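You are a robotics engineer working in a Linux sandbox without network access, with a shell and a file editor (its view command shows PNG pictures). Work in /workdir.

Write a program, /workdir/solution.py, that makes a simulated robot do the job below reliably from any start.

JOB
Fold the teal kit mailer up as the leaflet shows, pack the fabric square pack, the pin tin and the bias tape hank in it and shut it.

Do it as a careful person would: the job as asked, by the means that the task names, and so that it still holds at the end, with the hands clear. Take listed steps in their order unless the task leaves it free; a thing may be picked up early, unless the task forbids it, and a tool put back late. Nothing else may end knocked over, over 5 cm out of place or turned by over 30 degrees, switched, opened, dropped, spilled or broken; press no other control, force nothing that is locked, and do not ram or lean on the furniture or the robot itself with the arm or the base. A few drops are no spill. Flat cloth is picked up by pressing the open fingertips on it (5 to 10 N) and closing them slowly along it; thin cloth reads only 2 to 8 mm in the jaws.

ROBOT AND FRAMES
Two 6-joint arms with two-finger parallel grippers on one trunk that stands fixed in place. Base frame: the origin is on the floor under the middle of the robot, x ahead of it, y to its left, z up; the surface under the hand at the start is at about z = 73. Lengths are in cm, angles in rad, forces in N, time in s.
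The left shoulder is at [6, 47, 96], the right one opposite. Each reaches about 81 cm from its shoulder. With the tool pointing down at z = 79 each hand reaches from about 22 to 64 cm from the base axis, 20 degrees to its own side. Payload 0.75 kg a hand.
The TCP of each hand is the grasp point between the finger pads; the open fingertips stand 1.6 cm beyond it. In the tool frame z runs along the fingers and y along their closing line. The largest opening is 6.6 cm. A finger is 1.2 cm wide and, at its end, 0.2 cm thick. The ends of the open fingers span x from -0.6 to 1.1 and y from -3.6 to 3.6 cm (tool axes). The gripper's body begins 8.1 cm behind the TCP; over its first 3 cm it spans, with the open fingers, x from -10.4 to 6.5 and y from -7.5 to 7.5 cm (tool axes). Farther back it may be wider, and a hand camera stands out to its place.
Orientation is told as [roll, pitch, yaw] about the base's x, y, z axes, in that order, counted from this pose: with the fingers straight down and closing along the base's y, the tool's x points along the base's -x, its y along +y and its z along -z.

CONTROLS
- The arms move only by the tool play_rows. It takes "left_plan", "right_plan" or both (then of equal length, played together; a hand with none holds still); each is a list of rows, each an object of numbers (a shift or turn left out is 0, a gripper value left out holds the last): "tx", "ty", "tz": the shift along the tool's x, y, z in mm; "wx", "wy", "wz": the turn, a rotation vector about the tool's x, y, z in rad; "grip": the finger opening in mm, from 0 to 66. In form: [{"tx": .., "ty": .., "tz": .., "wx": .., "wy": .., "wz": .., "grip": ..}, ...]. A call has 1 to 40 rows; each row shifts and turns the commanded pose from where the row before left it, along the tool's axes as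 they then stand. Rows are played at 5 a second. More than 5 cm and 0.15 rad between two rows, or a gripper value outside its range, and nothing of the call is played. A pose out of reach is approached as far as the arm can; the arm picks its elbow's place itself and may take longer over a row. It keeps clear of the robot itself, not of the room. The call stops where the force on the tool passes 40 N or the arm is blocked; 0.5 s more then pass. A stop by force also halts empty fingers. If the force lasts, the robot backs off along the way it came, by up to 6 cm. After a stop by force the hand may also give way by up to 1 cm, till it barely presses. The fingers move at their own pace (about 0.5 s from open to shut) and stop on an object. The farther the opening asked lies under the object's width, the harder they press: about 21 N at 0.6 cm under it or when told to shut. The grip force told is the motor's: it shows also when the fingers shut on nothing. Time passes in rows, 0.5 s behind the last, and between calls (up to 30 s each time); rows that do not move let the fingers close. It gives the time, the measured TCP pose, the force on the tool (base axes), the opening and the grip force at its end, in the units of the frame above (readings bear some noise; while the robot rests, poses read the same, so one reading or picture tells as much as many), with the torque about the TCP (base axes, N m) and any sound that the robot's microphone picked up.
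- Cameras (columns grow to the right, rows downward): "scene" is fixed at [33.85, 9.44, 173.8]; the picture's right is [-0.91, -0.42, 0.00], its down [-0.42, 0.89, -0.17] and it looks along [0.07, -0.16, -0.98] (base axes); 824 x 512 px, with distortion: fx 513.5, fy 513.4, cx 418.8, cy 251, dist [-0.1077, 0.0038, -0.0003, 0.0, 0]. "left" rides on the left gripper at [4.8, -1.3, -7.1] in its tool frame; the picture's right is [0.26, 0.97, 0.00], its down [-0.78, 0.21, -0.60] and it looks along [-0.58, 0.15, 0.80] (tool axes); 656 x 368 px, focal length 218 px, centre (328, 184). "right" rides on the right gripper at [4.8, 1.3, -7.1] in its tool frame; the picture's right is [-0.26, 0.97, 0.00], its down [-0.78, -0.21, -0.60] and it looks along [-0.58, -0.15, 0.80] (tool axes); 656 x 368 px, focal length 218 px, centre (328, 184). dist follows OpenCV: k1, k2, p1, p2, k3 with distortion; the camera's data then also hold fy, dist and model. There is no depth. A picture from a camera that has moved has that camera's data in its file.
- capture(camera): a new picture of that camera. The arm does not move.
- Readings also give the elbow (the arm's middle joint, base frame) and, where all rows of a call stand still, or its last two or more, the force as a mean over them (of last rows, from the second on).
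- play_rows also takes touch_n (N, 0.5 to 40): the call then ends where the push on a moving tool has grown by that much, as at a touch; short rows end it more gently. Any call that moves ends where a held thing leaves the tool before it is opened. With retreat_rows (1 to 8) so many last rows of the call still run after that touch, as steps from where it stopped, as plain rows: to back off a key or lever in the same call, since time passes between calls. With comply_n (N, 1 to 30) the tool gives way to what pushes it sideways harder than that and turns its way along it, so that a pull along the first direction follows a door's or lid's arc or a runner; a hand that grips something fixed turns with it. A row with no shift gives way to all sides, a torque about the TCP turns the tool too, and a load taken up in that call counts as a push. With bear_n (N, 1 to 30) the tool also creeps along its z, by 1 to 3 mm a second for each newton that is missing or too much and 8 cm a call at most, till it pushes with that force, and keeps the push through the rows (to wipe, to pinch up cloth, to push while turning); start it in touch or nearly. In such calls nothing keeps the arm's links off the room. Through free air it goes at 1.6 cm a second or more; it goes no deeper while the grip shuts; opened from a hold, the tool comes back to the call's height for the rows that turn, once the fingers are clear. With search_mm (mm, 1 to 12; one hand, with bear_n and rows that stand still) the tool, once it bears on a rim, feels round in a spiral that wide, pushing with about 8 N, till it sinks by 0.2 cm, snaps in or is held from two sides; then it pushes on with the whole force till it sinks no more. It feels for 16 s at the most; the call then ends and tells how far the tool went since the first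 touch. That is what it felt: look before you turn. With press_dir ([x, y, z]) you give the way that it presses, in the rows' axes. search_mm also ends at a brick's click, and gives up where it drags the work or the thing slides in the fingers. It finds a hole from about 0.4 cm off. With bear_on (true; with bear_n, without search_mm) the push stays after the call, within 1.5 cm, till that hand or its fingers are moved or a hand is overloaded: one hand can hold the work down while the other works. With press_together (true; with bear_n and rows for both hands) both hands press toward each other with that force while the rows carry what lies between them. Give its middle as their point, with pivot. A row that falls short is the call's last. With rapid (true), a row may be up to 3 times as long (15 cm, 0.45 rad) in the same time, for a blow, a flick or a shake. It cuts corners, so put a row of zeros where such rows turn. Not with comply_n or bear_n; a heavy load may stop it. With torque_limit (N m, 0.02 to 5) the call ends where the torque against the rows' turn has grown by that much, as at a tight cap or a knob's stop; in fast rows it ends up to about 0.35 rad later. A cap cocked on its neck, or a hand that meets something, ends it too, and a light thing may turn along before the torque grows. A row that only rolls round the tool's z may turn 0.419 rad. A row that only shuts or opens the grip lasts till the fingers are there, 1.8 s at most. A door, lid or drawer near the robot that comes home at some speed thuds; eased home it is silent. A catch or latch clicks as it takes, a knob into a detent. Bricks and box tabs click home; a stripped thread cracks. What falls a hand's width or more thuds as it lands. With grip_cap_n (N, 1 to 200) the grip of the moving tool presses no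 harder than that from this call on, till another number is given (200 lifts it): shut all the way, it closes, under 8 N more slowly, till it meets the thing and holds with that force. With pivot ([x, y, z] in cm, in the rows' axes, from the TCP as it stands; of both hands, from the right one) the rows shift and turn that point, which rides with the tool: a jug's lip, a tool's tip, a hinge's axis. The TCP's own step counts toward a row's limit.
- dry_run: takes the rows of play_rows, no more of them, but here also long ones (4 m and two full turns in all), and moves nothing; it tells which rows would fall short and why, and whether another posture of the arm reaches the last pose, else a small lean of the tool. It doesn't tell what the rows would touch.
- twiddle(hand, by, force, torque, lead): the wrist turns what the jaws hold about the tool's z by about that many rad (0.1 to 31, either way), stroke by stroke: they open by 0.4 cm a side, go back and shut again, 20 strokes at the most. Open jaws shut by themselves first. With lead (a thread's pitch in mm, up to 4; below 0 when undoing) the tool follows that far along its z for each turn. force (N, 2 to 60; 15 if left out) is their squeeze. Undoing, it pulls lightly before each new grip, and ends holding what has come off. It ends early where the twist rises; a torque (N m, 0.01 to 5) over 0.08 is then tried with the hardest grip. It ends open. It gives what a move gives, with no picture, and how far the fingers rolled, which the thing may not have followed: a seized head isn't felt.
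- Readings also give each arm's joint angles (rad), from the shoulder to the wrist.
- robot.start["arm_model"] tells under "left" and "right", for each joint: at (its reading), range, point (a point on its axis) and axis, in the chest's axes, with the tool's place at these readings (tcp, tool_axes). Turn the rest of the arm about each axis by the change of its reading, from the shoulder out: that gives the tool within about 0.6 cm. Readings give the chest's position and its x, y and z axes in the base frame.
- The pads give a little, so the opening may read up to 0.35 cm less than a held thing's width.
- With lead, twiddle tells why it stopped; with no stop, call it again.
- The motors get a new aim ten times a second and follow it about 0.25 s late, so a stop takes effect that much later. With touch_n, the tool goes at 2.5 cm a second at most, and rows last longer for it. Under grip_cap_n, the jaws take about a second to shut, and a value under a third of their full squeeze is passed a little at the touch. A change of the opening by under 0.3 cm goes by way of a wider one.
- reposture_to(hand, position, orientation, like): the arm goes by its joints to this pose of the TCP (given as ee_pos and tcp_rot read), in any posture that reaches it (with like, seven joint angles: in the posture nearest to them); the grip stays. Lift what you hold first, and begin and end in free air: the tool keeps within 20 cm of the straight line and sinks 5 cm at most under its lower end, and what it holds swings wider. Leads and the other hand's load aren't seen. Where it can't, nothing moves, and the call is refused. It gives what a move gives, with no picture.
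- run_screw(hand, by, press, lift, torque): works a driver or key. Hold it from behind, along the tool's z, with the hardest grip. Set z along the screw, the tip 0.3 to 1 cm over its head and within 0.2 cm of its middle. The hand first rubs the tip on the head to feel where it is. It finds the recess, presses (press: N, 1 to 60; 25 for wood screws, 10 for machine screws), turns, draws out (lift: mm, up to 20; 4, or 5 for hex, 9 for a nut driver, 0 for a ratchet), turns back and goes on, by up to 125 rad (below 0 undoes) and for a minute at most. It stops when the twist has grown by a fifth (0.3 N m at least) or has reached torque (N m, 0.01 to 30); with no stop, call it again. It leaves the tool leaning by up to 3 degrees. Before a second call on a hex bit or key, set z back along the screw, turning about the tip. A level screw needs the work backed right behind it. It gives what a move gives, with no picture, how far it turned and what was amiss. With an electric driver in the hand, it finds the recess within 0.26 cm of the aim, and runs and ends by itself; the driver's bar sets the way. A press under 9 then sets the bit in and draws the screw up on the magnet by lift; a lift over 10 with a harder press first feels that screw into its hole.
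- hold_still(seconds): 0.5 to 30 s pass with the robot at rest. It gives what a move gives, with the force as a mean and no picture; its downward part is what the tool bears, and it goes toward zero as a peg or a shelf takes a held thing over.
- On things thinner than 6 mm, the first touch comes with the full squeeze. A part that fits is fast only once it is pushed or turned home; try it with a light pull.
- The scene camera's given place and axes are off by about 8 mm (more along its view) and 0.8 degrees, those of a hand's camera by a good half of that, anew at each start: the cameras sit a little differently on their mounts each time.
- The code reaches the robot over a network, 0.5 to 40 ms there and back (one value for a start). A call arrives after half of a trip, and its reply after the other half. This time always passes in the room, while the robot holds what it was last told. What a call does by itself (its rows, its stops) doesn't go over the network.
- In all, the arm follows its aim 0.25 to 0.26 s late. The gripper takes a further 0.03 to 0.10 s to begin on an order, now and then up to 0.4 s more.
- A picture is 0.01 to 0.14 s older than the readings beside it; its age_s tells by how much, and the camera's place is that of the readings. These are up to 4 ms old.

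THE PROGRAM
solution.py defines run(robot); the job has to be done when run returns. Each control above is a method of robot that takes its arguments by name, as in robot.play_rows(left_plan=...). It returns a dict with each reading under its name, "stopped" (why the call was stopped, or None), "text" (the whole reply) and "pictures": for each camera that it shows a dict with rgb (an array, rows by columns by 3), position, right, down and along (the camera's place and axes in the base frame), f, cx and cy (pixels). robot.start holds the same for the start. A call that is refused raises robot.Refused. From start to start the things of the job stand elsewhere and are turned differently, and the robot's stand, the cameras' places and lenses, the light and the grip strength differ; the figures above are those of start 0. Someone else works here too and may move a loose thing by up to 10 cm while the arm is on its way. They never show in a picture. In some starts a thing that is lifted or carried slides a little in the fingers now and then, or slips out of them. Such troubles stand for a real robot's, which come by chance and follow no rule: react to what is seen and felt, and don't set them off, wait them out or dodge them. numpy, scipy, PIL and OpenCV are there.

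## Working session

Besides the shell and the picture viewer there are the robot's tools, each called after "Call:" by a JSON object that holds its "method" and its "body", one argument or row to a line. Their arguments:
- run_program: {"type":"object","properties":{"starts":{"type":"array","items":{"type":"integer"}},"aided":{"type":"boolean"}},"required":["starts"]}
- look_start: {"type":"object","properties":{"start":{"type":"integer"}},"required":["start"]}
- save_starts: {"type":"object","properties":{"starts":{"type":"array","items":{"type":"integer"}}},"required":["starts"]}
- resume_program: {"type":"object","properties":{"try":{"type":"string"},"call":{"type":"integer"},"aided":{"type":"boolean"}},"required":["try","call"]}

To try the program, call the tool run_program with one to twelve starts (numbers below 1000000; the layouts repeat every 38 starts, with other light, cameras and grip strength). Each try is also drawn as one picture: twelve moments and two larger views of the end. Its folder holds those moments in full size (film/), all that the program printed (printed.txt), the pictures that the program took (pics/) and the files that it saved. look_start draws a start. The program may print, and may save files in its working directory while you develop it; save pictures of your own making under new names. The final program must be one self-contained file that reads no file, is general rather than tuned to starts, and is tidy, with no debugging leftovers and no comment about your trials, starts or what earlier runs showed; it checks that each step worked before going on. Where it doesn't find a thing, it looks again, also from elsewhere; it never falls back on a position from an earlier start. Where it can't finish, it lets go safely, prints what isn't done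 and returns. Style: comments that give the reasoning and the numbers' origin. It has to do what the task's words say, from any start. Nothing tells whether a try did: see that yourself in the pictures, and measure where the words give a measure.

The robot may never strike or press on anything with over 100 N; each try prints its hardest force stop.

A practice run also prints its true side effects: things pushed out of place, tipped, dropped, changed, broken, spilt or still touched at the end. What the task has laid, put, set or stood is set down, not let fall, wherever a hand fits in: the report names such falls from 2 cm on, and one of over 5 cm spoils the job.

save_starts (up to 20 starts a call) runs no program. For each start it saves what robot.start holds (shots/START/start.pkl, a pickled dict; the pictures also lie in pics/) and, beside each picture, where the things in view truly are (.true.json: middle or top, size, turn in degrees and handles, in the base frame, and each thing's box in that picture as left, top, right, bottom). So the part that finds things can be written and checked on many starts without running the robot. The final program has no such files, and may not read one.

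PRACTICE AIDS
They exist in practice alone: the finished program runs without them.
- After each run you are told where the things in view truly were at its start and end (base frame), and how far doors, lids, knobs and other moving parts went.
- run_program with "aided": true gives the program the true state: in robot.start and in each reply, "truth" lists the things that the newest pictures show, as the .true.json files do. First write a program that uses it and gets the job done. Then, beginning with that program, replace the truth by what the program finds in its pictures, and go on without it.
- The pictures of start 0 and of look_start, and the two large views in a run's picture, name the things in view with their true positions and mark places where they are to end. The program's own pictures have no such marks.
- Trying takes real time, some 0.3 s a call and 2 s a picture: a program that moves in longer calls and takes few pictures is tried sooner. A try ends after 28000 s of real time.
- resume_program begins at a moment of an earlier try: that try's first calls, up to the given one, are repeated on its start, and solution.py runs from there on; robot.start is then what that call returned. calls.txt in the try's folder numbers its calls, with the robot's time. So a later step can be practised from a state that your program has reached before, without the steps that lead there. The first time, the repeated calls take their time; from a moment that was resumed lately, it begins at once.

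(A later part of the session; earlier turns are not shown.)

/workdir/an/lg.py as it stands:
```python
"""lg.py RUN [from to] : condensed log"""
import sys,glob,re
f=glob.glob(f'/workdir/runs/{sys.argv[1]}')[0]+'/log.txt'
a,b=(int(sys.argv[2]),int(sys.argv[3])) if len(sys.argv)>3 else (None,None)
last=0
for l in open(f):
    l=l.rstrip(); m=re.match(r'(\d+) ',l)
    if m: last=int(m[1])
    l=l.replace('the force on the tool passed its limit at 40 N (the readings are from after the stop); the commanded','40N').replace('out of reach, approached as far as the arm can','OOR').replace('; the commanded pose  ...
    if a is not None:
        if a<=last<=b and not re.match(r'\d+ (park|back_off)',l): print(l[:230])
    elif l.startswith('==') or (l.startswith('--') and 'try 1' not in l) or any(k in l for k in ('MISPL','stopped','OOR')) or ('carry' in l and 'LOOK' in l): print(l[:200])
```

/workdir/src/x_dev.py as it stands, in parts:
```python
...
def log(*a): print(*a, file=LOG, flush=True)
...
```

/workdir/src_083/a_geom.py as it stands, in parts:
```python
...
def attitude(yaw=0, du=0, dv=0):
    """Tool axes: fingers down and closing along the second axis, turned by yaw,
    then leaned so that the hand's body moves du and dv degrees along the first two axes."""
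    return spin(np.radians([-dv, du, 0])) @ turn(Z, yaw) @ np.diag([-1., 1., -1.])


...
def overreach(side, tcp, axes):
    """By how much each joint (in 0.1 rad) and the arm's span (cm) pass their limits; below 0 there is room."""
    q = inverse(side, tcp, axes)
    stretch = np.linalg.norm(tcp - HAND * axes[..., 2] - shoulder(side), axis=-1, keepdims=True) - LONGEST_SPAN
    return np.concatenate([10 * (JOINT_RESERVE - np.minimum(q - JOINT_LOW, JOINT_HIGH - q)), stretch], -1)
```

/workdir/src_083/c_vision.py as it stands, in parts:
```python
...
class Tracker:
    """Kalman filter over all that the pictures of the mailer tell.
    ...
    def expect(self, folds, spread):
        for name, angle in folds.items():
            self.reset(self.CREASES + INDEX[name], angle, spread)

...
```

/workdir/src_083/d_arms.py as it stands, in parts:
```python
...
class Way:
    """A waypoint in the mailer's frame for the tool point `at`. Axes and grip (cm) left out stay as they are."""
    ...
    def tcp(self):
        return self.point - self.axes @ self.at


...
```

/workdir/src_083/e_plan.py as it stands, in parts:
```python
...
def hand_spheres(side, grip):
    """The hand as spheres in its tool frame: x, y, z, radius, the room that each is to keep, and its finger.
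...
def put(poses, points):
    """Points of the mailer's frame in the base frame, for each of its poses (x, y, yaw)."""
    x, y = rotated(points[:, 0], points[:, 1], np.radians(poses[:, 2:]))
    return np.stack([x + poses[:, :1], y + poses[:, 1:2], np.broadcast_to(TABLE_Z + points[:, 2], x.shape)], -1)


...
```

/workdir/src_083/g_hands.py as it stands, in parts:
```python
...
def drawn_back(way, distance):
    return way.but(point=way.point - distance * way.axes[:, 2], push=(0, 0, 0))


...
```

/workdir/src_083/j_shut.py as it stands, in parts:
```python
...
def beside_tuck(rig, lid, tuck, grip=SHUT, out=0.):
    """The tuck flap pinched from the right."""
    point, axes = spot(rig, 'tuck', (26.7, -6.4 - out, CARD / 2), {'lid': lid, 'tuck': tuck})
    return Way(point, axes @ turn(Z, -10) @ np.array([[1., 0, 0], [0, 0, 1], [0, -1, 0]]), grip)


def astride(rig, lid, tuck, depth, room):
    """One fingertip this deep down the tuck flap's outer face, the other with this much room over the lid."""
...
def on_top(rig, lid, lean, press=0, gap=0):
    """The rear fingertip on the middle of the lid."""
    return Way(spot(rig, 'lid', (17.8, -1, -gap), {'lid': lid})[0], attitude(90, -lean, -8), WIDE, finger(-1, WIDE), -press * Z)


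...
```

```bash
cd /workdir; cat > an/packs.py <<'E'
import re,glob,sys,numpy as np
for f in sorted(glob.glob(f'/workdir/runs/{sys.argv[1]}*/log.txt')):
    box=None; it={}; out=''; cur=None
    def rel(k):
        x,y,z,yaw,t=it[k]; a=np.radians(box[2]); dx,dy=x-box[0],y-box[1]
        return f'{dx*np.cos(a)+dy*np.sin(a):.1f},{-dx*np.sin(a)+dy*np.cos(a):.1f},{z-73:.1f},{(yaw-box[2]+45)%90-45:.0f}'
    for l in open(f):
        b=re.search(r'\|([^|]*)\|',l)
        if b: box=[float(k) for k in b[1].split(',')]
        for k,v in re.findall(r'(FSP|PT|BTH)<([^>]*)>',l): it[k]=[float(x) for x in v.split(',')]
        if l.startswith('== pack'): cur={'fab':'FSP','pin':'PT','bia':'BTH'}[l[12:15]]; out+='\n   '+cur
        if l.startswith('== shut'): out+='\n   end '+' '.join(rel(k) for k in('FSP','PT','BTH')); break
        w=l.split()
        if cur and len(w)>5 and w[1].startswith('pack') and 'LOOK' not in l:
            p=[float(k) for k in w[3].split(',')]
            if abs(p[1])<9 and abs(p[0])<5 and (p[2]<4 or 'down' in out[-40:]): out+=f' [{w[2]} {w[3]} e{w[5]} -> {rel(cur)}]'+('down' if p[2]<1.8 else '')
    if out: print(f.split('/')[-2],out)
E
python an/packs.py 08[23]
```

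```text
Traceback (most recent call last):
  File "/workdir/an/packs.py", line 15, in <module>
    p=[float(k) for k in w[3].split(',')]
       ~~~~~^^^
ValueError: could not convert string to float: 'fabric'
```

```bash
cd /workdir; sed -i "s/w\[1\].startswith('pack')/w[1].startswith('pack:')/" an/packs.py; python an/packs.py 08[23]
```

```text
082_start59 
   FSP [l 0.8,3.6,3.6 e-0.0,-0.0,0.1 -> 1.0,3.6,3.8,3] [l 0.8,4.3,1.6 e-0.0,-0.3,0.3 -> 1.0,4.1,1.8,3]down [l 0.0,3.3,10.5 e0.0,-0.1,0.2 -> 0.9,4.2,1.1,2]
   PT [l 0.6,-1.4,2.8 e-0.2,-0.0,-0.1 -> 0.9,-1.4,2.9,0] [l 0.8,-0.9,1.1 e-0.0,-0.4,0.4 -> 1.0,-0.9,1.3,0]down [l 0.2,-0.4,10.0 e0.2,0.0,0.3 -> 1.0,-1.5,1.1,2]
   BTH [l 0.5,-5.3,2.8 e-0.3,0.2,-0.4 -> 0.3,-5.3,3.5,-1] [l 0.7,-5.4,2.1 e-0.1,-0.7,1.0 -> 0.4,-5.0,2.6,-2]
   end 0.9,4.8,1.1,-2 1.1,0.2,1.1,-3 0.5,-5.1,1.1,-3
082_start66 
   FSP [l 1.0,3.8,3.5 e0.2,0.1,-0.0 -> 1.1,3.7,3.9,2] [l 0.7,4.4,1.4 e-0.1,-0.2,0.1 -> 0.9,4.4,1.8,2]down [l 0.2,3.5,10.5 e0.2,0.1,0.2 -> 0.9,4.5,1.1,2]
   PT [l 0.8,-1.4,2.8 e-0.0,0.2,-0.1 -> 0.9,-1.5,3.2,-1] [l 0.8,-1.1,0.8 e-0.0,-0.4,0.1 -> 0.8,-1.0,1.2,-1]down [l 0.2,-0.5,9.8 e0.2,0.1,0.1 -> 0.9,-1.3,1.1,1]
   BTH [l 0.9,-5.3,3.1 e0.1,0.2,-0.2 -> 1.0,-5.5,3.4,-1] [l 0.9,-5.7,2.2 e0.1,-0.6,1.1 -> 0.9,-5.5,2.5,-2]
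   end 1.2,5.1,1.1,1 1.0,0.3,1.1,-3 0.9,-5.4,1.1,-3
082_start68 
   FSP [r 0.8,3.7,3.4 e-0.0,0.0,-0.1 -> 1.0,3.4,4.0,0] [r 0.8,4.2,1.2 e-0.0,-0.4,-0.1 -> 0.9,3.9,1.8,0]down [r 0.1,3.5,10.3 e0.1,0.1,0.0 -> 0.9,4.5,1.1,-1]
   PT [r 0.8,-1.5,2.9 e-0.0,-0.1,0.0 -> 1.1,-1.7,3.4,0] [r 0.9,-0.6,0.9 e0.1,-0.1,0.2 -> 1.2,-0.8,1.4,0]down [r 0.0,-0.3,9.5 e0.0,0.1,-0.2 -> 1.2,-1.3,1.1,0]
   BTH [r 0.7,-5.5,3.3 e-0.1,0.0,-0.0 -> 1.0,-5.6,3.2,-1] [r 1.3,-4.8,2.2 e0.5,0.0,1.1 -> 1.6,-5.1,1.8,-4]
   end 0.7,4.6,1.2,0 1.4,0.1,1.1,-1 1.5,-5.1,1.1,-4
082_start75 
   FSP [r 0.8,3.6,3.6 e0.0,-0.1,0.1 -> 0.9,3.4,4.1,1] [r 0.6,4.4,1.1 e-0.2,-0.2,-0.2 -> 0.7,4.1,1.7,2]down [r 0.0,3.4,10.4 e0.0,-0.0,0.1 -> 0.7,4.5,1.1,2]
   PT [l 1.3,-1.4,3.2 e0.5,-0.0,0.3 -> 1.8,-1.3,3.9,0] [l 0.9,-0.9,0.9 e0.1,-0.4,0.2 -> 1.4,-0.8,1.5,-1]down [l 0.2,-0.5,10.2 e0.2,-0.1,0.5 -> 1.4,-0.8,1.1,-1]
   BTH [l 0.8,-5.2,3.2 e0.0,0.3,-0.1 -> 1.0,-5.0,3.8,-1] [l 0.9,-5.6,1.8 e0.1,-0.4,0.6 -> 1.1,-5.4,2.3,-2]
   end 0.7,5.5,1.1,5 1.8,-0.0,1.1,-3 0.9,-5.5,1.1,-4
083_start104 
   FSP [l 0.8,3.9,3.2 e0.0,0.3,-0.3 -> 1.2,3.8,3.7,2] [l 0.8,4.5,1.3 e-0.0,-0.1,-0.1 -> 1.1,4.4,1.7,2]down [l 0.2,3.5,10.6 e0.2,0.1,0.2 -> 1.2,4.6,1.1,3]
   PT [l 0.8,-1.1,2.9 e0.0,0.2,-0.0 -> 1.2,-1.1,3.2,0] [l 0.6,-0.7,0.8 e-0.2,-0.3,0.1 -> 1.0,-0.6,1.2,0]down [l 0.0,-0.2,9.8 e0.0,0.1,0.1 -> 1.0,-1.3,1.2,0]
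   BTH [l 1.0,-5.4,3.3 e0.2,0.1,0.0 -> 0.9,-5.6,3.7,-1] [l 0.8,-5.5,1.9 e-0.0,-0.6,0.8 -> 0.7,-5.3,2.2,-3]
   end 1.3,5.2,1.1,-1 1.1,0.2,1.1,-3 0.7,-5.3,1.1,-3
083_start39 
   FSP [r 0.8,3.5,3.6 e-0.0,-0.1,0.1 -> 1.6,3.4,4.2,0] [r 0.9,4.3,1.1 e0.1,-0.2,-0.2 -> 1.7,4.2,1.8,0]down [r 0.0,3.4,10.1 e0.0,-0.0,-0.2 -> 1.4,4.5,1.1,2]
   PT [l 0.7,-1.1,2.7 e-0.1,0.1,-0.2 -> 1.2,-1.1,3.3,0] [l 0.8,-0.8,1.0 e0.0,-0.5,0.3 -> 1.3,-0.8,1.6,-1]down [l 0.0,-0.4,9.9 e0.0,-0.1,0.2 -> 1.2,-0.9,1.1,-1]
   BTH [l 0.7,-5.3,3.1 e-0.1,0.2,-0.2 -> 1.3,-5.2,3.7,-1] [l 1.0,-5.4,1.7 e0.2,-0.3,0.6 -> 1.5,-5.4,2.3,-2]down [l 0.1,-3.9,10.5 e0.1,-0.1,0.3 -> 1.5,-5.2,1.1,-2]
   end 1.3,5.0,1.1,0 1.6,0.2,1.1,-4 1.5,-5.2,1.1,-2
083_start47 
   FSP [r 0.7,3.4,3.3 e-0.1,-0.2,-0.2 -> 1.1,3.4,3.7,5] [r 1.2,4.6,1.9 e0.4,0.0,0.6 -> 1.2,3.4,2.2,5]
   PT [r 0.7,-1.5,2.8 e-0.1,-0.1,-0.1 -> 1.4,-1.5,2.9,-1] [r 1.1,-0.4,1.3 e0.3,0.1,0.6 -> 1.4,-1.4,1.4,-1]down [r 0.0,-0.3,9.8 e0.0,0.1,0.1 -> 1.4,-2.1,1.1,1]
   BTH [r 0.8,-5.6,3.2 e0.0,-0.1,-0.1 -> 1.3,-5.5,3.5,-3] [r 1.5,-4.7,2.7 e0.0,0.0,0.0 -> 1.5,-5.2,3.0,-3] [l 0.6,-5.4,2.9 e-0.2,0.1,-0.4 -> 0.7,-5.3,4.0,0] [l 0.7,-4.8,0.9 e-0.1,-0.0,-0.2 -> 0.8,-4.6,2.0,0]down [l 0.2,-3.7,10.4 e0.2,-0.1,0.3 -> 0.9,-4.6,1.1,-2]
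   end 0.5,6.1,1.2,0 0.9,1.5,1.1,0 0.9,-4.6,1.1,-2
083_start49 
   FSP [l 0.8,3.7,3.4 e-0.0,0.0,-0.1 -> 1.3,3.6,4.1,2] [l 0.8,4.7,1.1 e0.0,0.2,-0.2 -> 1.4,4.5,1.7,2]down [l 0.1,3.5,10.5 e0.1,0.1,0.2 -> 1.2,4.7,1.1,2]
   PT [l 0.9,-0.8,2.7 e0.1,0.3,-0.2 -> 1.2,-0.8,2.8,0] [l 0.8,-0.6,1.1 e-0.0,-0.4,0.4 -> 1.2,-0.6,1.2,-1]down [l 0.1,-0.6,10.0 e0.1,-0.4,0.3 -> 1.2,-0.8,1.1,0]
   BTH [l 0.6,-5.3,3.0 e-0.2,0.2,-0.3 -> 1.0,-5.1,3.5,-1] [l 0.7,-5.1,1.4 e-0.1,-0.5,0.4 -> 1.1,-5.0,1.9,-2]down [l 0.0,-3.5,10.3 e0.0,-0.1,0.2 -> 1.1,-4.7,1.1,-2]
   end 1.2,5.2,1.3,2 1.3,0.7,1.1,0 1.1,-4.7,1.1,-2
083_start64 
   FSP [l 0.9,3.6,3.5 e0.1,-0.0,-0.1 -> 1.0,3.5,3.8,2] [l 0.9,4.5,1.3 e0.1,-0.0,0.0 -> 1.0,4.4,1.7,2]down [l 0.2,3.3,10.5 e0.2,-0.1,0.2 -> 1.1,4.7,1.1,2]
   PT [r 0.7,-1.5,3.0 e-0.1,-0.2,0.1 -> 1.1,-1.6,3.4,0] [r 0.6,-0.4,0.9 e-0.2,0.1,0.2 -> 1.0,-0.6,1.4,0]down [r -0.0,-0.1,9.9 e-0.0,0.2,0.2 -> 1.1,-1.5,1.1,1]
   BTH [r 0.9,-5.6,3.4 e0.1,-0.2,0.2 -> 1.0,-5.4,3.9,-3] [r 0.7,-4.4,2.0 e-0.1,0.1,1.0 -> 1.0,-3.9,2.6,-2]
   end 1.0,5.5,1.1,-1 0.8,0.9,1.1,1 1.0,-4.0,1.1,-2
083_start70 
   FSP [l 0.4,3.7,2.9 e-0.4,0.1,-0.6 -> 0.7,3.6,3.6,2] [l 1.1,4.5,1.5 e0.3,-0.1,0.1 -> 1.3,4.5,2.1,2]down [l 0.3,3.4,11.1 e0.3,-0.0,0.8 -> 1.2,4.5,1.1,3]
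   PT [l 1.0,-1.3,3.0 e0.2,0.0,0.1 -> 1.4,-1.2,3.7,0] [l 0.9,-0.9,0.8 e0.1,-0.5,0.1 -> 1.3,-0.7,1.4,-1]down [l 0.3,-0.6,10.2 e0.3,-0.3,0.5 -> 1.3,-1.2,1.1,0]
   BTH [l 0.8,-5.4,3.1 e-0.0,0.1,-0.2 -> 0.9,-5.2,3.7,-3] [l 0.9,-5.6,2.0 e0.1,-0.6,0.9 -> 1.0,-5.4,2.6,-3]
   end 1.3,4.8,1.1,3 1.4,-0.0,1.1,-4 1.1,-5.2,1.1,-5
083_start73 
   FSP [r 0.7,3.5,3.2 e-0.1,-0.2,-0.3 -> 0.7,3.6,3.0,8] [r 1.2,4.6,2.0 e0.4,0.1,0.6 -> 0.3,3.7,2.0,6]
   PT [l 0.8,-0.6,2.3 e-0.0,0.4,-0.6 -> 1.1,-0.6,2.8,0] [l 0.8,-0.7,1.3 e-0.0,-0.6,0.6 -> 1.2,-0.7,1.8,0]down [l 0.1,-0.3,10.3 e0.1,-0.2,0.6 -> 1.2,-1.3,1.1,0]
   BTH [l 0.5,-5.2,2.9 e-0.3,0.3,-0.4 -> 0.4,-5.7,3.0,-1] [l 1.0,-5.6,1.8 e0.2,-0.6,0.7 -> 0.6,-5.6,1.8,-4]
   end 0.3,4.7,1.1,5 1.4,-0.2,1.1,-3 0.5,-5.6,1.1,-4
```

```bash
cd /workdir; cat an/dry.py | head -90; cat an/lib.py | head -30; grep -h -A3 '== stand the front' runs/08[1-3]*/log.txt | grep 'bend:' | grep -v LOOK | cut -c1-70
```

```text
"""Kinematic harness: runs the job with ideal arms and card on the saved layouts; reports what lacks reach or room."""
from lib import *
import os
PARTS = ['f+'] * 18 + ['f-'] * 18 + ['rail'] * 10 + ['cam', 'mount', 'stalk'] + ['wrist'] * 3 + ['load'] + ['arm'] * 3
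class R0:
    class Refused(Exception): pass
def truth(i):
    T={}
    for c in ('scene','left','right'):
        for t in json.load(open(f'../shots/{i}/pics/000_{c}.true.json'))['things']: T.setdefault(t['name'],t)
    return T
class Fake(Rig):
    def __init__(s,i):
        r=R0(); r.start=pickle.load(open(f'../shots/{i}/start.pkl','rb')); super().__init__(r); s.T=truth(i); s.w={'left':6.6,'right':6.6}; s.bad={}; s.t=0; s.calls=0; s.moves=[]
    def wait(s,sec): s.t+=sec
    def note(s,k,x):
        if x>0:
            f=sys._getframe(2); n=[]
            while f.f_code.co_name in('move','creep','play','reach','travel','both'): n.append(f.f_code.co_name); f=f.f_back
            if 'reach' in n and os.environ.get('FAST'): return
            k=f"{k}@{f.f_code.co_name}:{f.f_lineno}{'r' if 'reach' in n else 't' if 'travel' in n else ''}"
            s.bad[k]=max(s.bad.get(k,0),x)
    def play(s,paths,step=3.,free=False,frame=None,**o):
        frame=frame or s.tracker.frame(); n=0; s.calls+=1
        for h,ways in paths.items():
            a=s.arms[h]; st=a.expand(ways,frame,step); n=max(n,len(st))
            for k,todo in enumerate(st):
                g0=a.goal; a.row(*todo); tcp,axes=todo[:2]
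                ov=overreach(h,tcp,axes)
                for j in range(6): s.note(f'{h[0]}j{j+1}',ov[j]-(.8 if j not in(2,4) else 2))
                s.note(h[0]+'span',ov[6]-.6); s.note(h[0]+'jump',np.abs(a.goal-g0).max()-.45)
                sp=arm_spheres(h,tcp,axes,max(a.grip,0),0)
                for name,b in s.things.items():
                    if name==getattr(s,'cur',None): continue
                    d=sp[:,3]-b.distance(sp[:,:3])-(.3 if name=='plate' else 0); 
                    if name=='tray' and getattr(s,'cur',None): continue
                    s.note(f'{h[0]}{PARTS[d.argmax()]}-{name[:4]}',d.max()-.05)
                if free and step>2:
                    d=(sp[:,3]-panel_distances(s.tracker.placed(),sp[:,:3])); i,j=np.unravel_index(d.argmax(),d.shape)
                    if PARTS[j][0]!='f' and PARTS[j]!='load': s.note(f'{h[0]}{PARTS[j]}-{PANELS[i].name}',d.max())
                    o2=s.arms[OTHER[h]]; so=arm_spheres(o2.side,*o2.pose(),o2.grip); s.note('arms',(sp[:,3][:,None]+so[:,3]-cdist(sp[:,:3],so[:,:3])).max())
            if a.goal[4]<0: s.note(h[0]+'FLIP',9); a.goal=inverse(h,*forward(h,a.goal)[:2]); a.aim=a.goal
            a.read=a.goal; s.w[h]=a.grip if a.grip>0 else s.shutw
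        s.t+=n*.2+.5
        if 'grip_cap_n' not in o and any(abs(w.push[2]+14)<.01 and abs(w.point[2]-1.4)<.1 for ws in paths.values() for w in ws): s.clicks+=1
    shutw=.3
    def width(s,h): return s.w[h]
    def view(s,c): return type('V',(),{'name':c})()
    def fit(s,views,slip):
        if s.outcomes: s.tracker.expect(s.outcomes[0],1)
        s.outcomes=[]; return True
def see(self,rig,view,tolerance=0):
    t=rig.T[self.name]
    if getattr(rig,'held',None)==self.name:
        p,R=rig.arms[view.name].pose(); o,B=rig.tracker.frame(); self.rel=rig.slot
        self.place=vec(*(o+B@self.rel)[:2],rig.tracker.pose()[2])
    else: self.place=vec(*t['centre'][:2],t['yaw'])
    rig.things[self.name]=Block.around(self.corners(), 0, 0, 2.1, loose=True); return True
def slid(rig,side,item,lean): rig.held=item.name; rig.slot=rig.where(side)[0]*(1,1,0)+(.8,.6,0); return TIP
_carry=carry
def carry(rig,pose,press):
    a=rig.tracker.pose(); _carry(rig,pose,press); rig.tracker.state[Tracker.PLACE]=pose
    if np.any(a!=pose): rig.moves.append(('2' if all(k.hold for k in rig.arms.values()) else '')+str(pose.round().astype(int).tolist())); [rig.note('slide-'+k,-b.distance(put(np.linspace(a,pose,9),outline(rig.tracker.angles()))).min()) for k,b in rig.things.items()]
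_cg=choose_grasp
def choose_grasp(rig,item,sides):
    r=_cg(rig,item,sides)
    if len(sides)>1: rig.moves.append(f'{r[0][0].upper()}{r[2]}')
    return r
import lib; lib.slid=slid; lib.carry=carry; lib.choose_grasp=choose_grasp
if os.environ.get('FAST'):
    _rf=Planner.refine; Planner.refine=lambda s,ways: ways if any(w.loose for w in ways) else _rf(s,ways)
def go(i,verbose=False):
    rig=Fake(i); items=make_items(); b=rig.T['teal kit mailer']; rig.tracker.state[Tracker.PLACE]=*b['centre'][:2],(b['yaw']+270)%360-180
    Item.see=see; map_room(rig,View('scene',rig.robot.start,rig.whites['scene']),items); rig.nearest=max(24,b['centre'][0]-7.5)
    print(i,rig.tracker.pose(),[k for k in rig.things if k[:4] in('enve','leaf')]); t0=time.time()
    for h in SIDES: rig.park(h)
    calibrate(rig); rig.calibrated=True; out=''; moves=[]
    for name,done,act in job(rig,items)[:int(os.environ.get("LAST",99))]:
        rig.cur=name[9:] if name.startswith('pack') else None
        n=0
        while not done() and n<4:
            n+=1
            rig.shutw=.3 if not name.endswith('panel') else 5.9
            if rig.cur:
                _hold=hold
                it=next(k for k in items if k.name==rig.cur); rig.shutw=1.1
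            try: act()
            except Setback as e: out+=f' SETBACK {e}'
        bad={k:x for k,x in rig.bad.items() if x>.25}
        moves+=[(name.split()[0][:2]+''.join(w[0] for w in name.split()[2:])+':' if rig.moves else '')+' '.join(str(m).replace(' ','') for m in rig.moves)]
import sys,pickle,time,glob,json
for f in sorted(glob.glob('/workdir/src/[a-w]_*.py')): exec(compile(open(f).read(),f,'exec'))
np.set_printoptions(precision=2,suppress=True,linewidth=170)
def joints(h,p,R,at=TIP): return np.degrees(inverse(h,vec(*p)-R@at,R))
209 bend:1183 r -11.8,-3.4,5.8 e 0.1,-0.2,-0.0 F 1,1,4 g3.59 H -0,1,27
308 bend:1183 r -12.4,-3.4,5.5 e -0.2,-0.2,-0.1 F 2,0,4 g3.57 H 1,-0,2
161 bend:1183 r -12.2,-3.7,5.9 e -0.2,-0.4,0.1 F 2,0,3 g3.60 H 1,1,25 
187 bend:1183 r -11.8,-3.6,5.8 e 0.0,-0.3,-0.0 F 2,0,2 g3.63 H 1,1,25 
180 bend:1183 r -11.9,-3.3,5.6 e 0.2,0.1,-0.1 F 2,0,4 g3.57 H 1,2,24 B
210 bend:1183 r -11.9,-3.5,5.6 e 0.1,-0.2,-0.1 F 0,-0,3 g3.57 H -0,3,2
206 bend:1183 r -12.1,-3.5,5.6 e -0.1,-0.1,0.0 F 1,2,4 g3.61 H 0,2,26 
190 bend:1183 r -12.4,-3.6,5.6 e -0.4,-0.0,0.1 F 1,1,3 g3.56 H 1,-0,23
258 bend:1218 r -11.9,-3.6,5.6 e 0.1,-0.2,0.0 F 1,1,3 g3.59 H 1,1,26 B
181 bend:1218 r -11.9,-3.4,6.1 e 0.0,-0.1,0.2 F 1,0,4 g3.58 H 2,-2,24 
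183 bend:1218 r -12.0,-3.2,5.8 e 0.0,0.0,0.1 F 1,1,4 g3.58 H -0,1,26 B
223 bend:1227 r -12.1,-3.7,5.8 e -0.1,-0.3,0.0 F 1,1,4 g3.59 H 1,0,25 
222 bend:1227 r -12.1,-2.2,3.9 e -0.2,-0.2,-0.0 F 1,2,3 g3.56 H 1,2,27
180 bend:1227 r -12.0,-3.4,5.6 e 0.1,-0.2,-0.1 F 2,1,3 g3.58 H 1,1,24 
197 bend:1227 r -11.9,-3.3,5.7 e 0.2,0.0,-0.1 F 2,2,3 g3.59 H 2,-1,23 
233 bend:1227 r -12.2,-4.1,3.1 e 0.2,-0.2,-0.1 F 3,1,3 g3.59 H -0,2,26
209 bend:1227 r -12.2,-3.3,5.8 e -0.1,-0.1,0.1 F 1,0,4 g3.53 H -1,2,26
180 bend:1227 r -12.0,-3.6,5.8 e 0.1,-0.2,0.0 F 2,-0,4 g3.60 H -1,3,25
183 bend:1227 r -12.1,-3.7,5.3 e -0.0,-0.2,-0.1 F 1,1,3 g3.61 H 2,-1,2
```

```bash
cd /workdir; for r in 083_start49 083_start39; do python an/lg.py $r | grep -v '^==' | grep -v carry; done; python an/lg.py 083_start49 285 325 | cut -c1-200
```

```text
-- try 2 call 49
-- try 2 call 69
-- try 2 call 89
-- try 3 call 99
-- try 2 call 162
292 crease:1472 l 6.2,7.3,10.8 e 1.0,0.1,0.0 F 6,-7,5 g0.19 H -0,-5,6 left hand OOR: row 2 (row 2: joint 4 at its end (1 is at the shoulder); short by 0.4 cm and 0.052 L=4
308 close:1493 r -0.8,-6.7,5.7 e 0.0,0.0,0.0 F -2,1,-0 g3.72 stopped in row 3 (right hand): 40N pose is  |38.8,-8.9,39.0,0.1,0.0| RT=23 RI=96 RFE=111 RBE=94
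-- try 2 call 316
-- try 2 call 507
-- try 3 call 523
535 tuck_in:1800 r -5.3,-1.1,6.6 e 0.2,-0.1,-0.2 F 0,3,5 g5.49 H 2,-0,3 stopped in row 1 (right hand): the held thing left the tool L=74
-- try 2 call 63
-- try 2 call 96
-- try 3 call 106
-- try 2 call 126
-- try 2 call 179
226 bend:1231 r -1.7,-2.6,2.7 e -0.1,-0.1,0.3 F -4,-5,3 g3.59 H 1,2,26 right hand OOR: row 6 (row 6: the arm would meet the robot's body; short by 0.7 cm and 0.0 rad) right hand OOR: row 1 (row 1: the
-- try 2 call 230
520 turn_wings_in:1758 l -1.5,8.0,9.9 e 0.1,-0.2,0.9 F 0,-3,7 g0.32 right hand OOR: row 1 (row 1: joint 6 at its end (1 is at the shoulder); short by 0.7 cm and 0.05 right hand OOR: row 1 (row 1: join
-- try 2 call 526
-- try 3 call 542
285 crease:1464 r -0.3,-16.8,4.9 e -0.0,-0.0,0.0 F -0,-1,4 g0.01 H 1,1,16 RO=43
286 crease:1465 LOOK r(0.97,0.00) ok 37.5,-9.5,34.1 err -0.1,-0.3,-0.9
287 crease:1468 r -0.4,-16.8,4.9 e -0.1,-0.0,0.1 F -11,5,3 g0.01 H 1,2,16
288 crease:1468 r -0.4,-15.8,6.2 e 0.0,-0.1,0.1 F 10,-5,-7 g0.01 H 1,2,16
289 crease:1468 r -0.4,-12.1,8.3 e -0.0,-0.0,-0.0 F 9,-5,-6 g0.01 H 0,1,16 RO=70 RBE=86
290 crease:1468 r -0.3,-9.1,8.4 e 0.1,-0.2,-0.2 F 2,-4,5 g0.01 H 1,1,16 RT=3 RI=23 RO=90 RFE=90 RBE=90
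291 crease:1468 r -0.3,-8.5,7.9 e 0.1,-0.7,0.0 F 0,-6,7 g0.01 H 1,1,15 RT=12 RI=45
292 crease:1472 l 6.2,7.3,10.8 e 1.0,0.1,0.0 F 6,-7,5 g0.19 H -0,-5,6 left hand OOR: row 2 (row 2: joint 4 at its end (1 is at the shoulder); short by 0.4 cm and 0.052 L=4
293 crease:1473 r -0.3,-7.6,7.1 e 0.1,-0.2,-0.3 F 2,-6,9 g0.01 H 4,-5,7 RT=38 RI=59
294 crease:1473 r -0.3,-7.4,6.8 e 0.1,-0.3,-0.3 F 6,-5,12 g0.01 H 5,-8,5 RT=72 RI=28
295 crease:1473 r -0.3,-7.3,6.5 e 0.1,-0.3,-0.3 F -3,-5,22 g0.01 H 3,-8,5 RT=93 RI=22
297 crease:1475 r 1.8,-12.1,7.5 e 0.3,0.2,-0.1 F -11,5,3 g0.01 H 3,-5,8 |37.5,-9.1,35.0,0.1,0.0| RT=55 RO=50 RBE=83 RFE=85 B=86
298 crease:1477 LOOK r(0.93,0.03) ok 37.6,-9.8,34.7 err 0.1,-0.7,-0.3 L:-4/3 LFE:77/84 RBE:78/83 RI:17/22 [RO=53] [RT=57] [RI=17]
== lock the right wall call 298 t 829.5
-- try 1 call 298
299 close:1485 l 7.6,7.4,10.6 e 1.4,0.2,-0.1 F 3,12,22 g0.19 RBE=79 L=-2 B=81
300 close:1487 r -3.2,-12.1,10.9 e -0.0,-0.2,0.2 F 3,-1,2 g5.69 H 1,11,22 |37.6,-9.3,35.0,0.1,0.0|
301 close:1488 LOOK r(0.86,0.01) ok 37.7,-9.6,34.3 err 0.1,-0.3,-0.7 RT:59/55 RI:17/22
302 close:1491 r -2.7,-8.7,7.6 e -0.1,-0.1,-0.1 F 2,-1,3 g5.73 H 2,10,21 RT=73 RI=32 RO=55
303 close:1491 r -2.6,-7.3,7.3 e -0.0,-0.2,-0.1 F 8,-4,-6 g4.74 H 2,10,21 RT=71 RFE=87 RO=72 RBE=85
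304 close:1491 r -2.5,-6.0,6.5 e 0.0,-0.6,0.1 F 8,-4,-1 g4.60 H 1,11,22 RT=65 RI=41 RO=82 RBE=109
305 close:1491 r -2.5,-6.0,5.9 e 0.1,0.1,0.8 F 3,-1,8 g3.73 H 0,10,22 RT=26 RI=88 RFE=93 RO=90 RBE=118 L=-5 F=86 B=83
306 close:1491 r -2.1,-6.5,5.8 e 0.3,0.3,2.0 F -9,-3,25 g3.35 H 2,9,22 |37.9,-9.3,36.0,0.0,0.0| RT=12 RI=104 RFE=117 RO=92 RBE=116
307 close:1492 l 6.8,7.3,10.7 e 1.7,0.1,-0.0 F 4,-1,5 g0.19 L=-0
308 close:1493 r -0.8,-6.7,5.7 e 0.0,0.0,0.0 F -2,1,-0 g3.72 stopped in row 3 (right hand): 40N pose is  |38.8,-8.9,39.0,0.1,0.0| RT=23 RI=96 RFE=111 RBE=94
310 let_go:1145 r -2.9,-8.6,11.1 e 0.1,-0.3,-0.1 F 10,0,-4 g4.04 |38.1,-9.2,36.0,0.1,0.0| RI=60 RFE=85 RT=40 RO=52 RBE=80
312 let_go:1145 l 6.9,12.9,12.7 e -0.4,0.0,-0.3 F -0,-7,-7 g4.02
315 find_mailer:1836 LOOK s(0.76,0.01) ok 38.1,-9.3,36.1 err 0.0,-0.1,0.1 RT:49/40 RI:54/60 [RO=52] [RT=49] [RI=54]
-- try 2 call 316
317 pinch_wall:1099 r -5.9,-5.8,8.3 e -0.2,-0.0,-0.1 F 2,-1,3 g4.00
318 pinch_wall:1100 LOOK r(0.98,0.00) ok 38.4,-9.0,35.5 err 0.3,0.2,-0.5 LFE:77/84 RT:49/40 RI:54/60
319 pinch_wall:1102 r -5.6,-3.1,3.5 e 0.1,-0.1,-0.1 F 6,-2,15 g0.19 |38.6,-8.9,36.0,0.1,0.0| F=90 RI=69 RO=50 RBE=78 RT=46
320 carry:1158 r -8.6,-0.6,3.6 e 0.3,-0.3,0.0 F 0,-1,-2 g0.19 |35.6,-9.3,26.0,0.0,0.0| B=79
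322 carry:1161 LOOK s(0.72,0.01) r(0.98,0.00) ok 35.6,-9.4,25.8 err -0.0,-0.1,-0.2 LFE:77/84 RT:49/46 RI:56/69
323 arrange:1199 r -5.7,-2.9,3.5 e 0.4,-0.2,-0.1 F 7,2,14 g0.19 RO=48
324 let_go:1145 r -6.1,-5.7,8.7 e -0.0,0.0,-0.0 F 3,2,-6 g3.99 RI=60 F=88 RT=40
```

```bash
cd /workdir; grep -n "'rim'" src_08*/g_hands.py; for r in 080_start0 080_start12 080_start33; do n=$(grep '== shut' runs/$r/log.txt | awk '{print $6}'); echo $r; python an/lg.py $r $n 999 | sed -E 's/(FSP|PT|BTH)<[^>]*>? ?//g' | grep -A12 -m1 'press_on' | cut -c1-150; done; for r in runs/07*; do grep -A8 -m1 -E '^[0-9]+ press_on.* l -?[0-9.]+,1[01]\.[0-9],9' $r/log.txt | cut -c1-130 | head -8; done | tail -40
```

```text
src_080/g_hands.py:62:                                           'rim': ((-1, 8.75, 6.75), (90, 50), 5.6, 16),
src_081/g_hands.py:62:                                           'rim': ((-2.3, 8.75, 6.75), (90, 50), 4.6, 14),
src_082/g_hands.py:71:                                           'rim': ((-2.3, 8.75, 6.75), (90, 50), 4.6, 14),
src_083/g_hands.py:73:                                           'rim': ((-2.3, 8.75, 6.75), (90, 50), 4.6, 14),
080_start0
547 press_on:1000 LOOK l(0.95,0.02) ok 42.0,-1.2,-11.7 err -0.0,-0.1,0.3 LT:75/81 RO:93/90 RW:92/88
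548 press_on:1001 l -0.9,9.5,7.8 e 0.1,0.0,0.0 F -9,3,4 g5.57
549 press_on:1002 l -1.0,8.9,7.1 e -0.0,0.2,-0.1 F -1,1,22 g5.57
550 bend_tuck:1662 r -6.8,-6.3,14.0 e 0.5,0.1,0.1 F 5,6,4 g0.20 H -0,-0,23 LW=90 L=56
552 bend_tuck:1665 r -6.4,-6.2,13.0 e -0.3,0.2,-0.3 F -1,1,-3 g0.24 H -1,1,23 |42.0,-1.2,-12.0,0.2,1.0| T=46 L=51
553 bend_tuck:1666 r -5.2,-6.4,10.7 e -0.4,0.0,-0.4 F 3,3,-1 g0.21 H -1,1,23 |42.0,-1.2,-12.0,0.0,0.0| T=90
555 bend_tuck:1668 r -6.5,-17.4,12.9 e -0.1,-0.0,-0.2 F 4,3,-7 g4.52 H 0,1,22 L=48 T=52
556 bend_tuck:1670 LOOK r(0.73,0.00) ok 42.2,-0.9,-12.1 err 0.2,0.3,-0.1 LT:75/81 RFE:81/90 RW:92/88 [L=46] [T=54]
557 tuck_in:1680 r -7.9,-1.5,15.6 e 0.2,-0.1,-0.2 F -3,-10,-0 g5.40 H -1,1,22 LW=88 L=42
558 tuck_in:1681 LOOK r(0.76,0.00) ok 42.0,-1.1,-12.5 err -0.0,0.1,-0.5 LT:75/81 RW:92/88
559 tuck_in:1684 r -6.3,-0.9,14.4 e 0.0,0.1,-0.0 F -5,-12,1 g5.40 H -1,2,22 T=54
560 tuck_in:1684 r -6.0,-0.8,13.2 e 0.1,0.2,-0.2 F -1,-0,4 g5.40 H -0,0,22 T=68
561 tuck_in:1684 r -5.8,-0.9,12.0 e -0.1,0.1,-0.3 F -0,2,6 g5.43 H -0,1,23 T=80 L=44
080_start12
527 press_on:1000 LOOK l(0.95,0.00) ok 34.9,-4.6,2.3 err 0.1,0.2,0.3 LFE:84/90 LT:75/80 LW:92/88 RW:93/88
528 press_on:1001 l -0.8,9.6,7.9 e 0.2,0.1,0.1 F -5,6,3 g5.57
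529 press_on:1002 l -1.0,8.8,7.1 e 0.0,0.1,-0.1 F 0,5,26 g5.56
530 bend_tuck:1662 r -7.2,-6.1,14.0 e 0.3,0.3,0.3 F 6,8,2 g0.19 H -2,2,23 |34.7,-5.0,1.0,0.1,0.0| T=3 L=57
532 bend_tuck:1665 r -6.5,-6.2,13.0 e -0.1,0.2,-0.1 F -2,3,-2 g0.21 H -2,2,22 T=51 L=48
533 bend_tuck:1666 r -5.3,-6.2,10.9 e -0.4,0.2,-0.1 F 4,5,-5 g0.30 H -0,1,22 T=87
535 bend_tuck:1668 r -6.4,-17.4,13.2 e 0.3,-0.0,0.3 F 5,2,-8 g4.46 H -1,1,22 |34.7,-5.2,1.0,0.0,0.0| T=50
536 bend_tuck:1670 LOOK r(0.79,0.00) ok 34.7,-4.7,1.7 err 0.0,0.5,0.7 T:54/50 LT:76/80 LW:92/88 RW:93/88 [L=45] [T=54]
537 tuck_in:1680 r -8.1,-1.5,15.9 e -0.1,-0.1,-0.1 F -3,-9,-1 g5.39 H -1,1,23 L=40
538 tuck_in:1681 LOOK r(0.79,0.00) ok 34.8,-4.7,1.6 err 0.1,0.5,0.6 L:44/40 LT:76/80 LW:92/88 RW:93/88
539 tuck_in:1684 r -6.1,-0.9,14.6 e 0.0,0.1,-0.0 F -6,-9,2 g5.43 H -0,1,22 T=56
540 tuck_in:1684 r -5.8,-0.8,13.3 e 0.1,0.2,0.0 F 0,2,5 g5.43 H -0,1,23 T=70
541 tuck_in:1684 r -5.6,-0.8,12.1 e -0.1,0.2,-0.1 F 1,1,5 g5.40 H -1,1,22 T=83 L=43
080_start33
425 press_on:1000 LOOK l(0.95,0.00) ok 35.8,-6.9,-13.1 err -0.4,0.2,-0.1 LW:91/88 RFE:84/90 RT:76/81 RW:93/88
426 press_on:1001 l -1.0,9.8,7.9 e -0.0,0.3,0.1 F -9,5,2 g5.56
427 press_on:1002 l -0.9,8.9,7.0 e 0.1,0.2,-0.1 F -5,5,25 g5.56 B=91
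428 bend_tuck:1662 r -6.9,-6.6,14.3 e 0.2,-0.2,0.4 F 2,-1,6 g0.19 H -3,5,25 LW=91 L=57
430 bend_tuck:1665 r -6.4,-6.5,13.2 e -0.4,-0.1,-0.2 F -4,-2,-2 g0.20 H -5,5,25 T=49 L=49
431 bend_tuck:1666 r -4.9,-6.6,10.9 e -0.2,-0.2,-0.3 F 4,0,-3 g0.20 H -3,5,24 T=92
433 bend_tuck:1668 r -6.3,-17.4,13.3 e -0.0,0.0,0.1 F 3,2,3 g4.47 H -2,4,25 LW=88 L=46 T=53
434 bend_tuck:1670 LOOK r(0.76,0.00) ok 36.2,-6.6,-13.6 err 0.0,0.6,0.4 RFE:84/90 RT:76/81 RW:93/88 [L=45] [T=54]
435 tuck_in:1680 r -7.8,-1.7,16.1 e 0.1,-0.3,-0.1 F -1,-10,-0 g5.40 H -3,3,24
436 tuck_in:1681 LOOK r(0.74,0.00) ok 36.0,-6.9,-13.4 err -0.2,0.3,0.6 RT:76/81 RW:93/88
437 tuck_in:1684 r -6.8,-1.1,13.6 e -0.0,-0.1,0.0 F -0,2,5 g5.40 H -2,3,25
438 tuck_in:1684 r -6.6,-0.9,12.7 e -0.0,0.1,-0.0 F -1,2,5 g5.40 H -2,4,24 T=65
439 tuck_in:1684 r -6.2,-1.0,11.6 e -0.1,0.0,-0.0 F 1,2,6 g5.40 H -2,3,23 T=79grep: runs/070_start12/log.txt: No such file or directory
grep: runs/071_start12/log.txt: No such file or directory
grep: runs/072_start12/log.txt: No such file or directory
grep: runs/073_start12/log.txt: No such file or directory
grep: runs/074_start12/log.txt: No such file or directory
grep: runs/075_start12/log.txt: No such file or directory
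grep: runs/076_start12/log.txt: No such file or directory
grep: runs/077_start12/log.txt: No such file or directory
grep: runs/078_start12/log.txt: No such file or directory
grep: runs/079_start12/log.txt: No such file or directory
```

```bash
cd /workdir/an; cat > rim2.py <<'E'
from lib import *
poses=np.array([(35.6,-4.2,8),(37.1,-4.8,-2),(36.5,-2,11),(43.7,-10.7,-10),(35.4,-2.5,-12),(36.6,-7.3,-3),(36.4,-1.2,13),(38.5,-1.4,11),(35,-16.6,15),(42.2,-9,11),(32.8,-17.2,12),(37.4,-11.1,-21),(38.6,-7.7,-21),(39,-9.5,-18),(36.2,-7.2,-22),(38.6,-1.8,-11),(49.7,-4,-6.5)],float)
class R: tracker=Tracker()
rig=R(); rig.tracker.expect({'back':90,'front':90},1)
rights=[beside_tuck(rig,26,0),beside_tuck(rig,58,0),beside_tuck(rig,45,97),drawn_back(astride(rig,44,53,4.3,.7),3),astride(rig,47,53,4.3,.7),astride(rig,50,112,3.8,.3),astride(rig,71,103,3,0),on_top(rig,71,15),on_top(rig,73,5),on_top(rig,78,-3),on_top(rig,90,-6),on_top(rig,90,-6,gap=4)]
for name,axes,grip in [('old',attitude(90,0,50),4.6)]+[(f'{y} {du} {l}',attitude(y,du,l),0) for y in (0,180) for du in (0,-10) for l in (45,55)]:
    w=Way((-1 if grip==0 else -2.3,8.7,6.9),axes,grip)
    bases=Rotation.from_euler('z',poses[:,2:],degrees=True).as_matrix()
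    ov=overreach('left',put(poses,w.tcp()[None])[:,0],bases@axes)
    a=hand_spheres('left',grip); a[:,:3]=w.tcp()+a[:,:3]@axes.T
    gaps=[]
    for r in rights:
        b=hand_spheres('right',r.grip); b[:,:3]=r.tcp()+b[:,:3]@r.axes.T
        gaps.append((cdist(a[:,:3],b[:,:3])-a[:,3:4]-b[:,3]).min())
    print(name,'over',ov.max(1).round(1),ov.argmax(1),'\n    gaps',np.round(gaps,1))
E
python rim2.py; sed -n '/def attitude/,/^$/p;/def overreach/,/^$/p' ../src/a_geom.py
```

```text
old over [-1.5 -2.8 -1.6 -2.2 -4.4 -2.6 -1.5 -1.7  1.6 -0.7  1.4 -2.3 -2.6 -2.6 -3.1 -4.4 -2.2] [4 4 4 1 4 4 4 4 4 4 4 1 1 1 1 1 1] 
    gaps [18.1 16.5 15.7 12.6 10.3  6.8  5.6  5.2  4.7  4.3  3.6  6.3]
0 0 45 over [-0.7 -2.5 -0.6 -1.8 -4.1 -2.4 -0.5 -0.9  1.7 -0.5  1.5 -2.  -2.4 -2.3 -2.9 -4.3 -1.9] [4 4 4 1 4 4 4 4 4 4 4 1 1 1 1 1 1] 
    gaps [16.7 17.3 16.1 10.8  7.7  4.1  3.1  2.7  2.2  1.9  1.4  3.9]
0 0 55 over [-2.6 -3.7 -2.7 -1.6 -4.2 -3.4 -2.7 -2.8  0.5 -1.6  0.3 -1.6 -2.  -1.9 -2.5 -3.8 -1.6] [4 4 4 1 1 4 4 4 4 4 4 1 1 1 1 1 1] 
    gaps [18.7 17.4 16.2 12.2  9.2  5.9  4.9  4.5  4.2  4.   3.5  5.8]
0 -10 45 over [ 0.6 -0.7  0.5 -2.7 -2.4 -0.5  0.4  0.4  3.1  1.5  3.3 -2.9 -3.2 -3.1 -3.7 -2.7 -2.8] [4 4 4 1 4 4 4 4 4 4 4 1 1 1 1 4 1] 
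    gaps [16.7 17.  16.1 10.3  7.1  3.7  2.2  1.9  2.   2.   1.4  3.9]
0 -10 55 over [-2.1 -2.7 -2.4 -2.4 -4.  -2.4 -2.5 -2.3  2.2 -0.6  1.3 -2.4 -2.7 -2.7 -3.2 -4.2 -2.4] [4 4 4 1 4 4 4 4 3 4 3 1 1 1 1 4 1] 
    gaps [18.7 17.4 16.2 11.8  8.6  5.5  4.1  3.8  4.   4.   3.5  5.8]
180 0 45 over [-0.6 -2.1 -0.6  1.5 -2.7 -1.3 -0.4 -0.8  1.8  0.6  1.6  0.3 -0.5  0.1 -1.  -2.2  0.8] [4 5 4 5 5 5 4 4 4 5 4 5 5 5 5 5 5] 
    gaps [16.6 17.3 16.1 10.6  7.5  4.   2.9  2.5  2.1  1.9  1.4  3.9]
180 0 55 over [-2.5 -3.6 -2.7 -1.3 -4.4 -3.4 -2.7 -2.7  0.5 -1.5  0.3 -1.9 -2.2 -2.2 -2.7 -4.  -1.6] [4 4 4 5 1 4 4 4 4 4 4 1 1 1 1 1 5] 
    gaps [18.6 17.4 16.2 12.1  9.   5.8  4.7  4.3  4.1  4.   3.5  5.8]
180 -10 45 over [ 0.6 -0.7  0.4 -0.5 -2.3 -0.5  0.4  0.4  3.   1.6  3.2 -1.8 -2.7 -2.1 -3.3 -2.6 -1.3] [4 4 4 5 4 4 4 4 4 4 4 5 5 5 5 4 5] 
    gaps [16.7 16.9 16.1 10.3  7.   3.7  2.1  1.8  2.   2.   1.4  3.9]
180 -10 55 over [-2.2 -2.7 -2.4 -2.5 -4.  -2.4 -2.2 -2.4  1.7 -0.6  1.8 -2.6 -2.9 -2.8 -3.3 -4.2 -2.6] [4 4 4 1 4 4 3 4 3 4 3 1 1 1 1 4 1] 
    gaps [18.7 17.4 16.2 11.7  8.5  5.5  4.   3.8  4.   4.   3.5  5.8]
def attitude(yaw=0, du=0, dv=0):
    """Tool axes: fingers down and closing along the second axis, turned by yaw,
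    then leaned so that the hand's body moves du and dv degrees along the first two axes."""
    return spin(np.radians([-dv, du, 0])) @ turn(Z, yaw) @ np.diag([-1., 1., -1.])

def overreach(side, tcp, axes):
    """By how much each joint (in 0.1 rad) and the arm's span (cm) pass their limits; below 0 there is room."""
    q = inverse(side, tcp, axes)
    stretch = np.linalg.norm(tcp - HAND * axes[..., 2] - shoulder(side), axis=-1, keepdims=True) - LONGEST_SPAN
    return np.concatenate([10 * (JOINT_RESERVE - np.minimum(q - JOINT_LOW, JOINT_HIGH - q)), stretch], -1)
```

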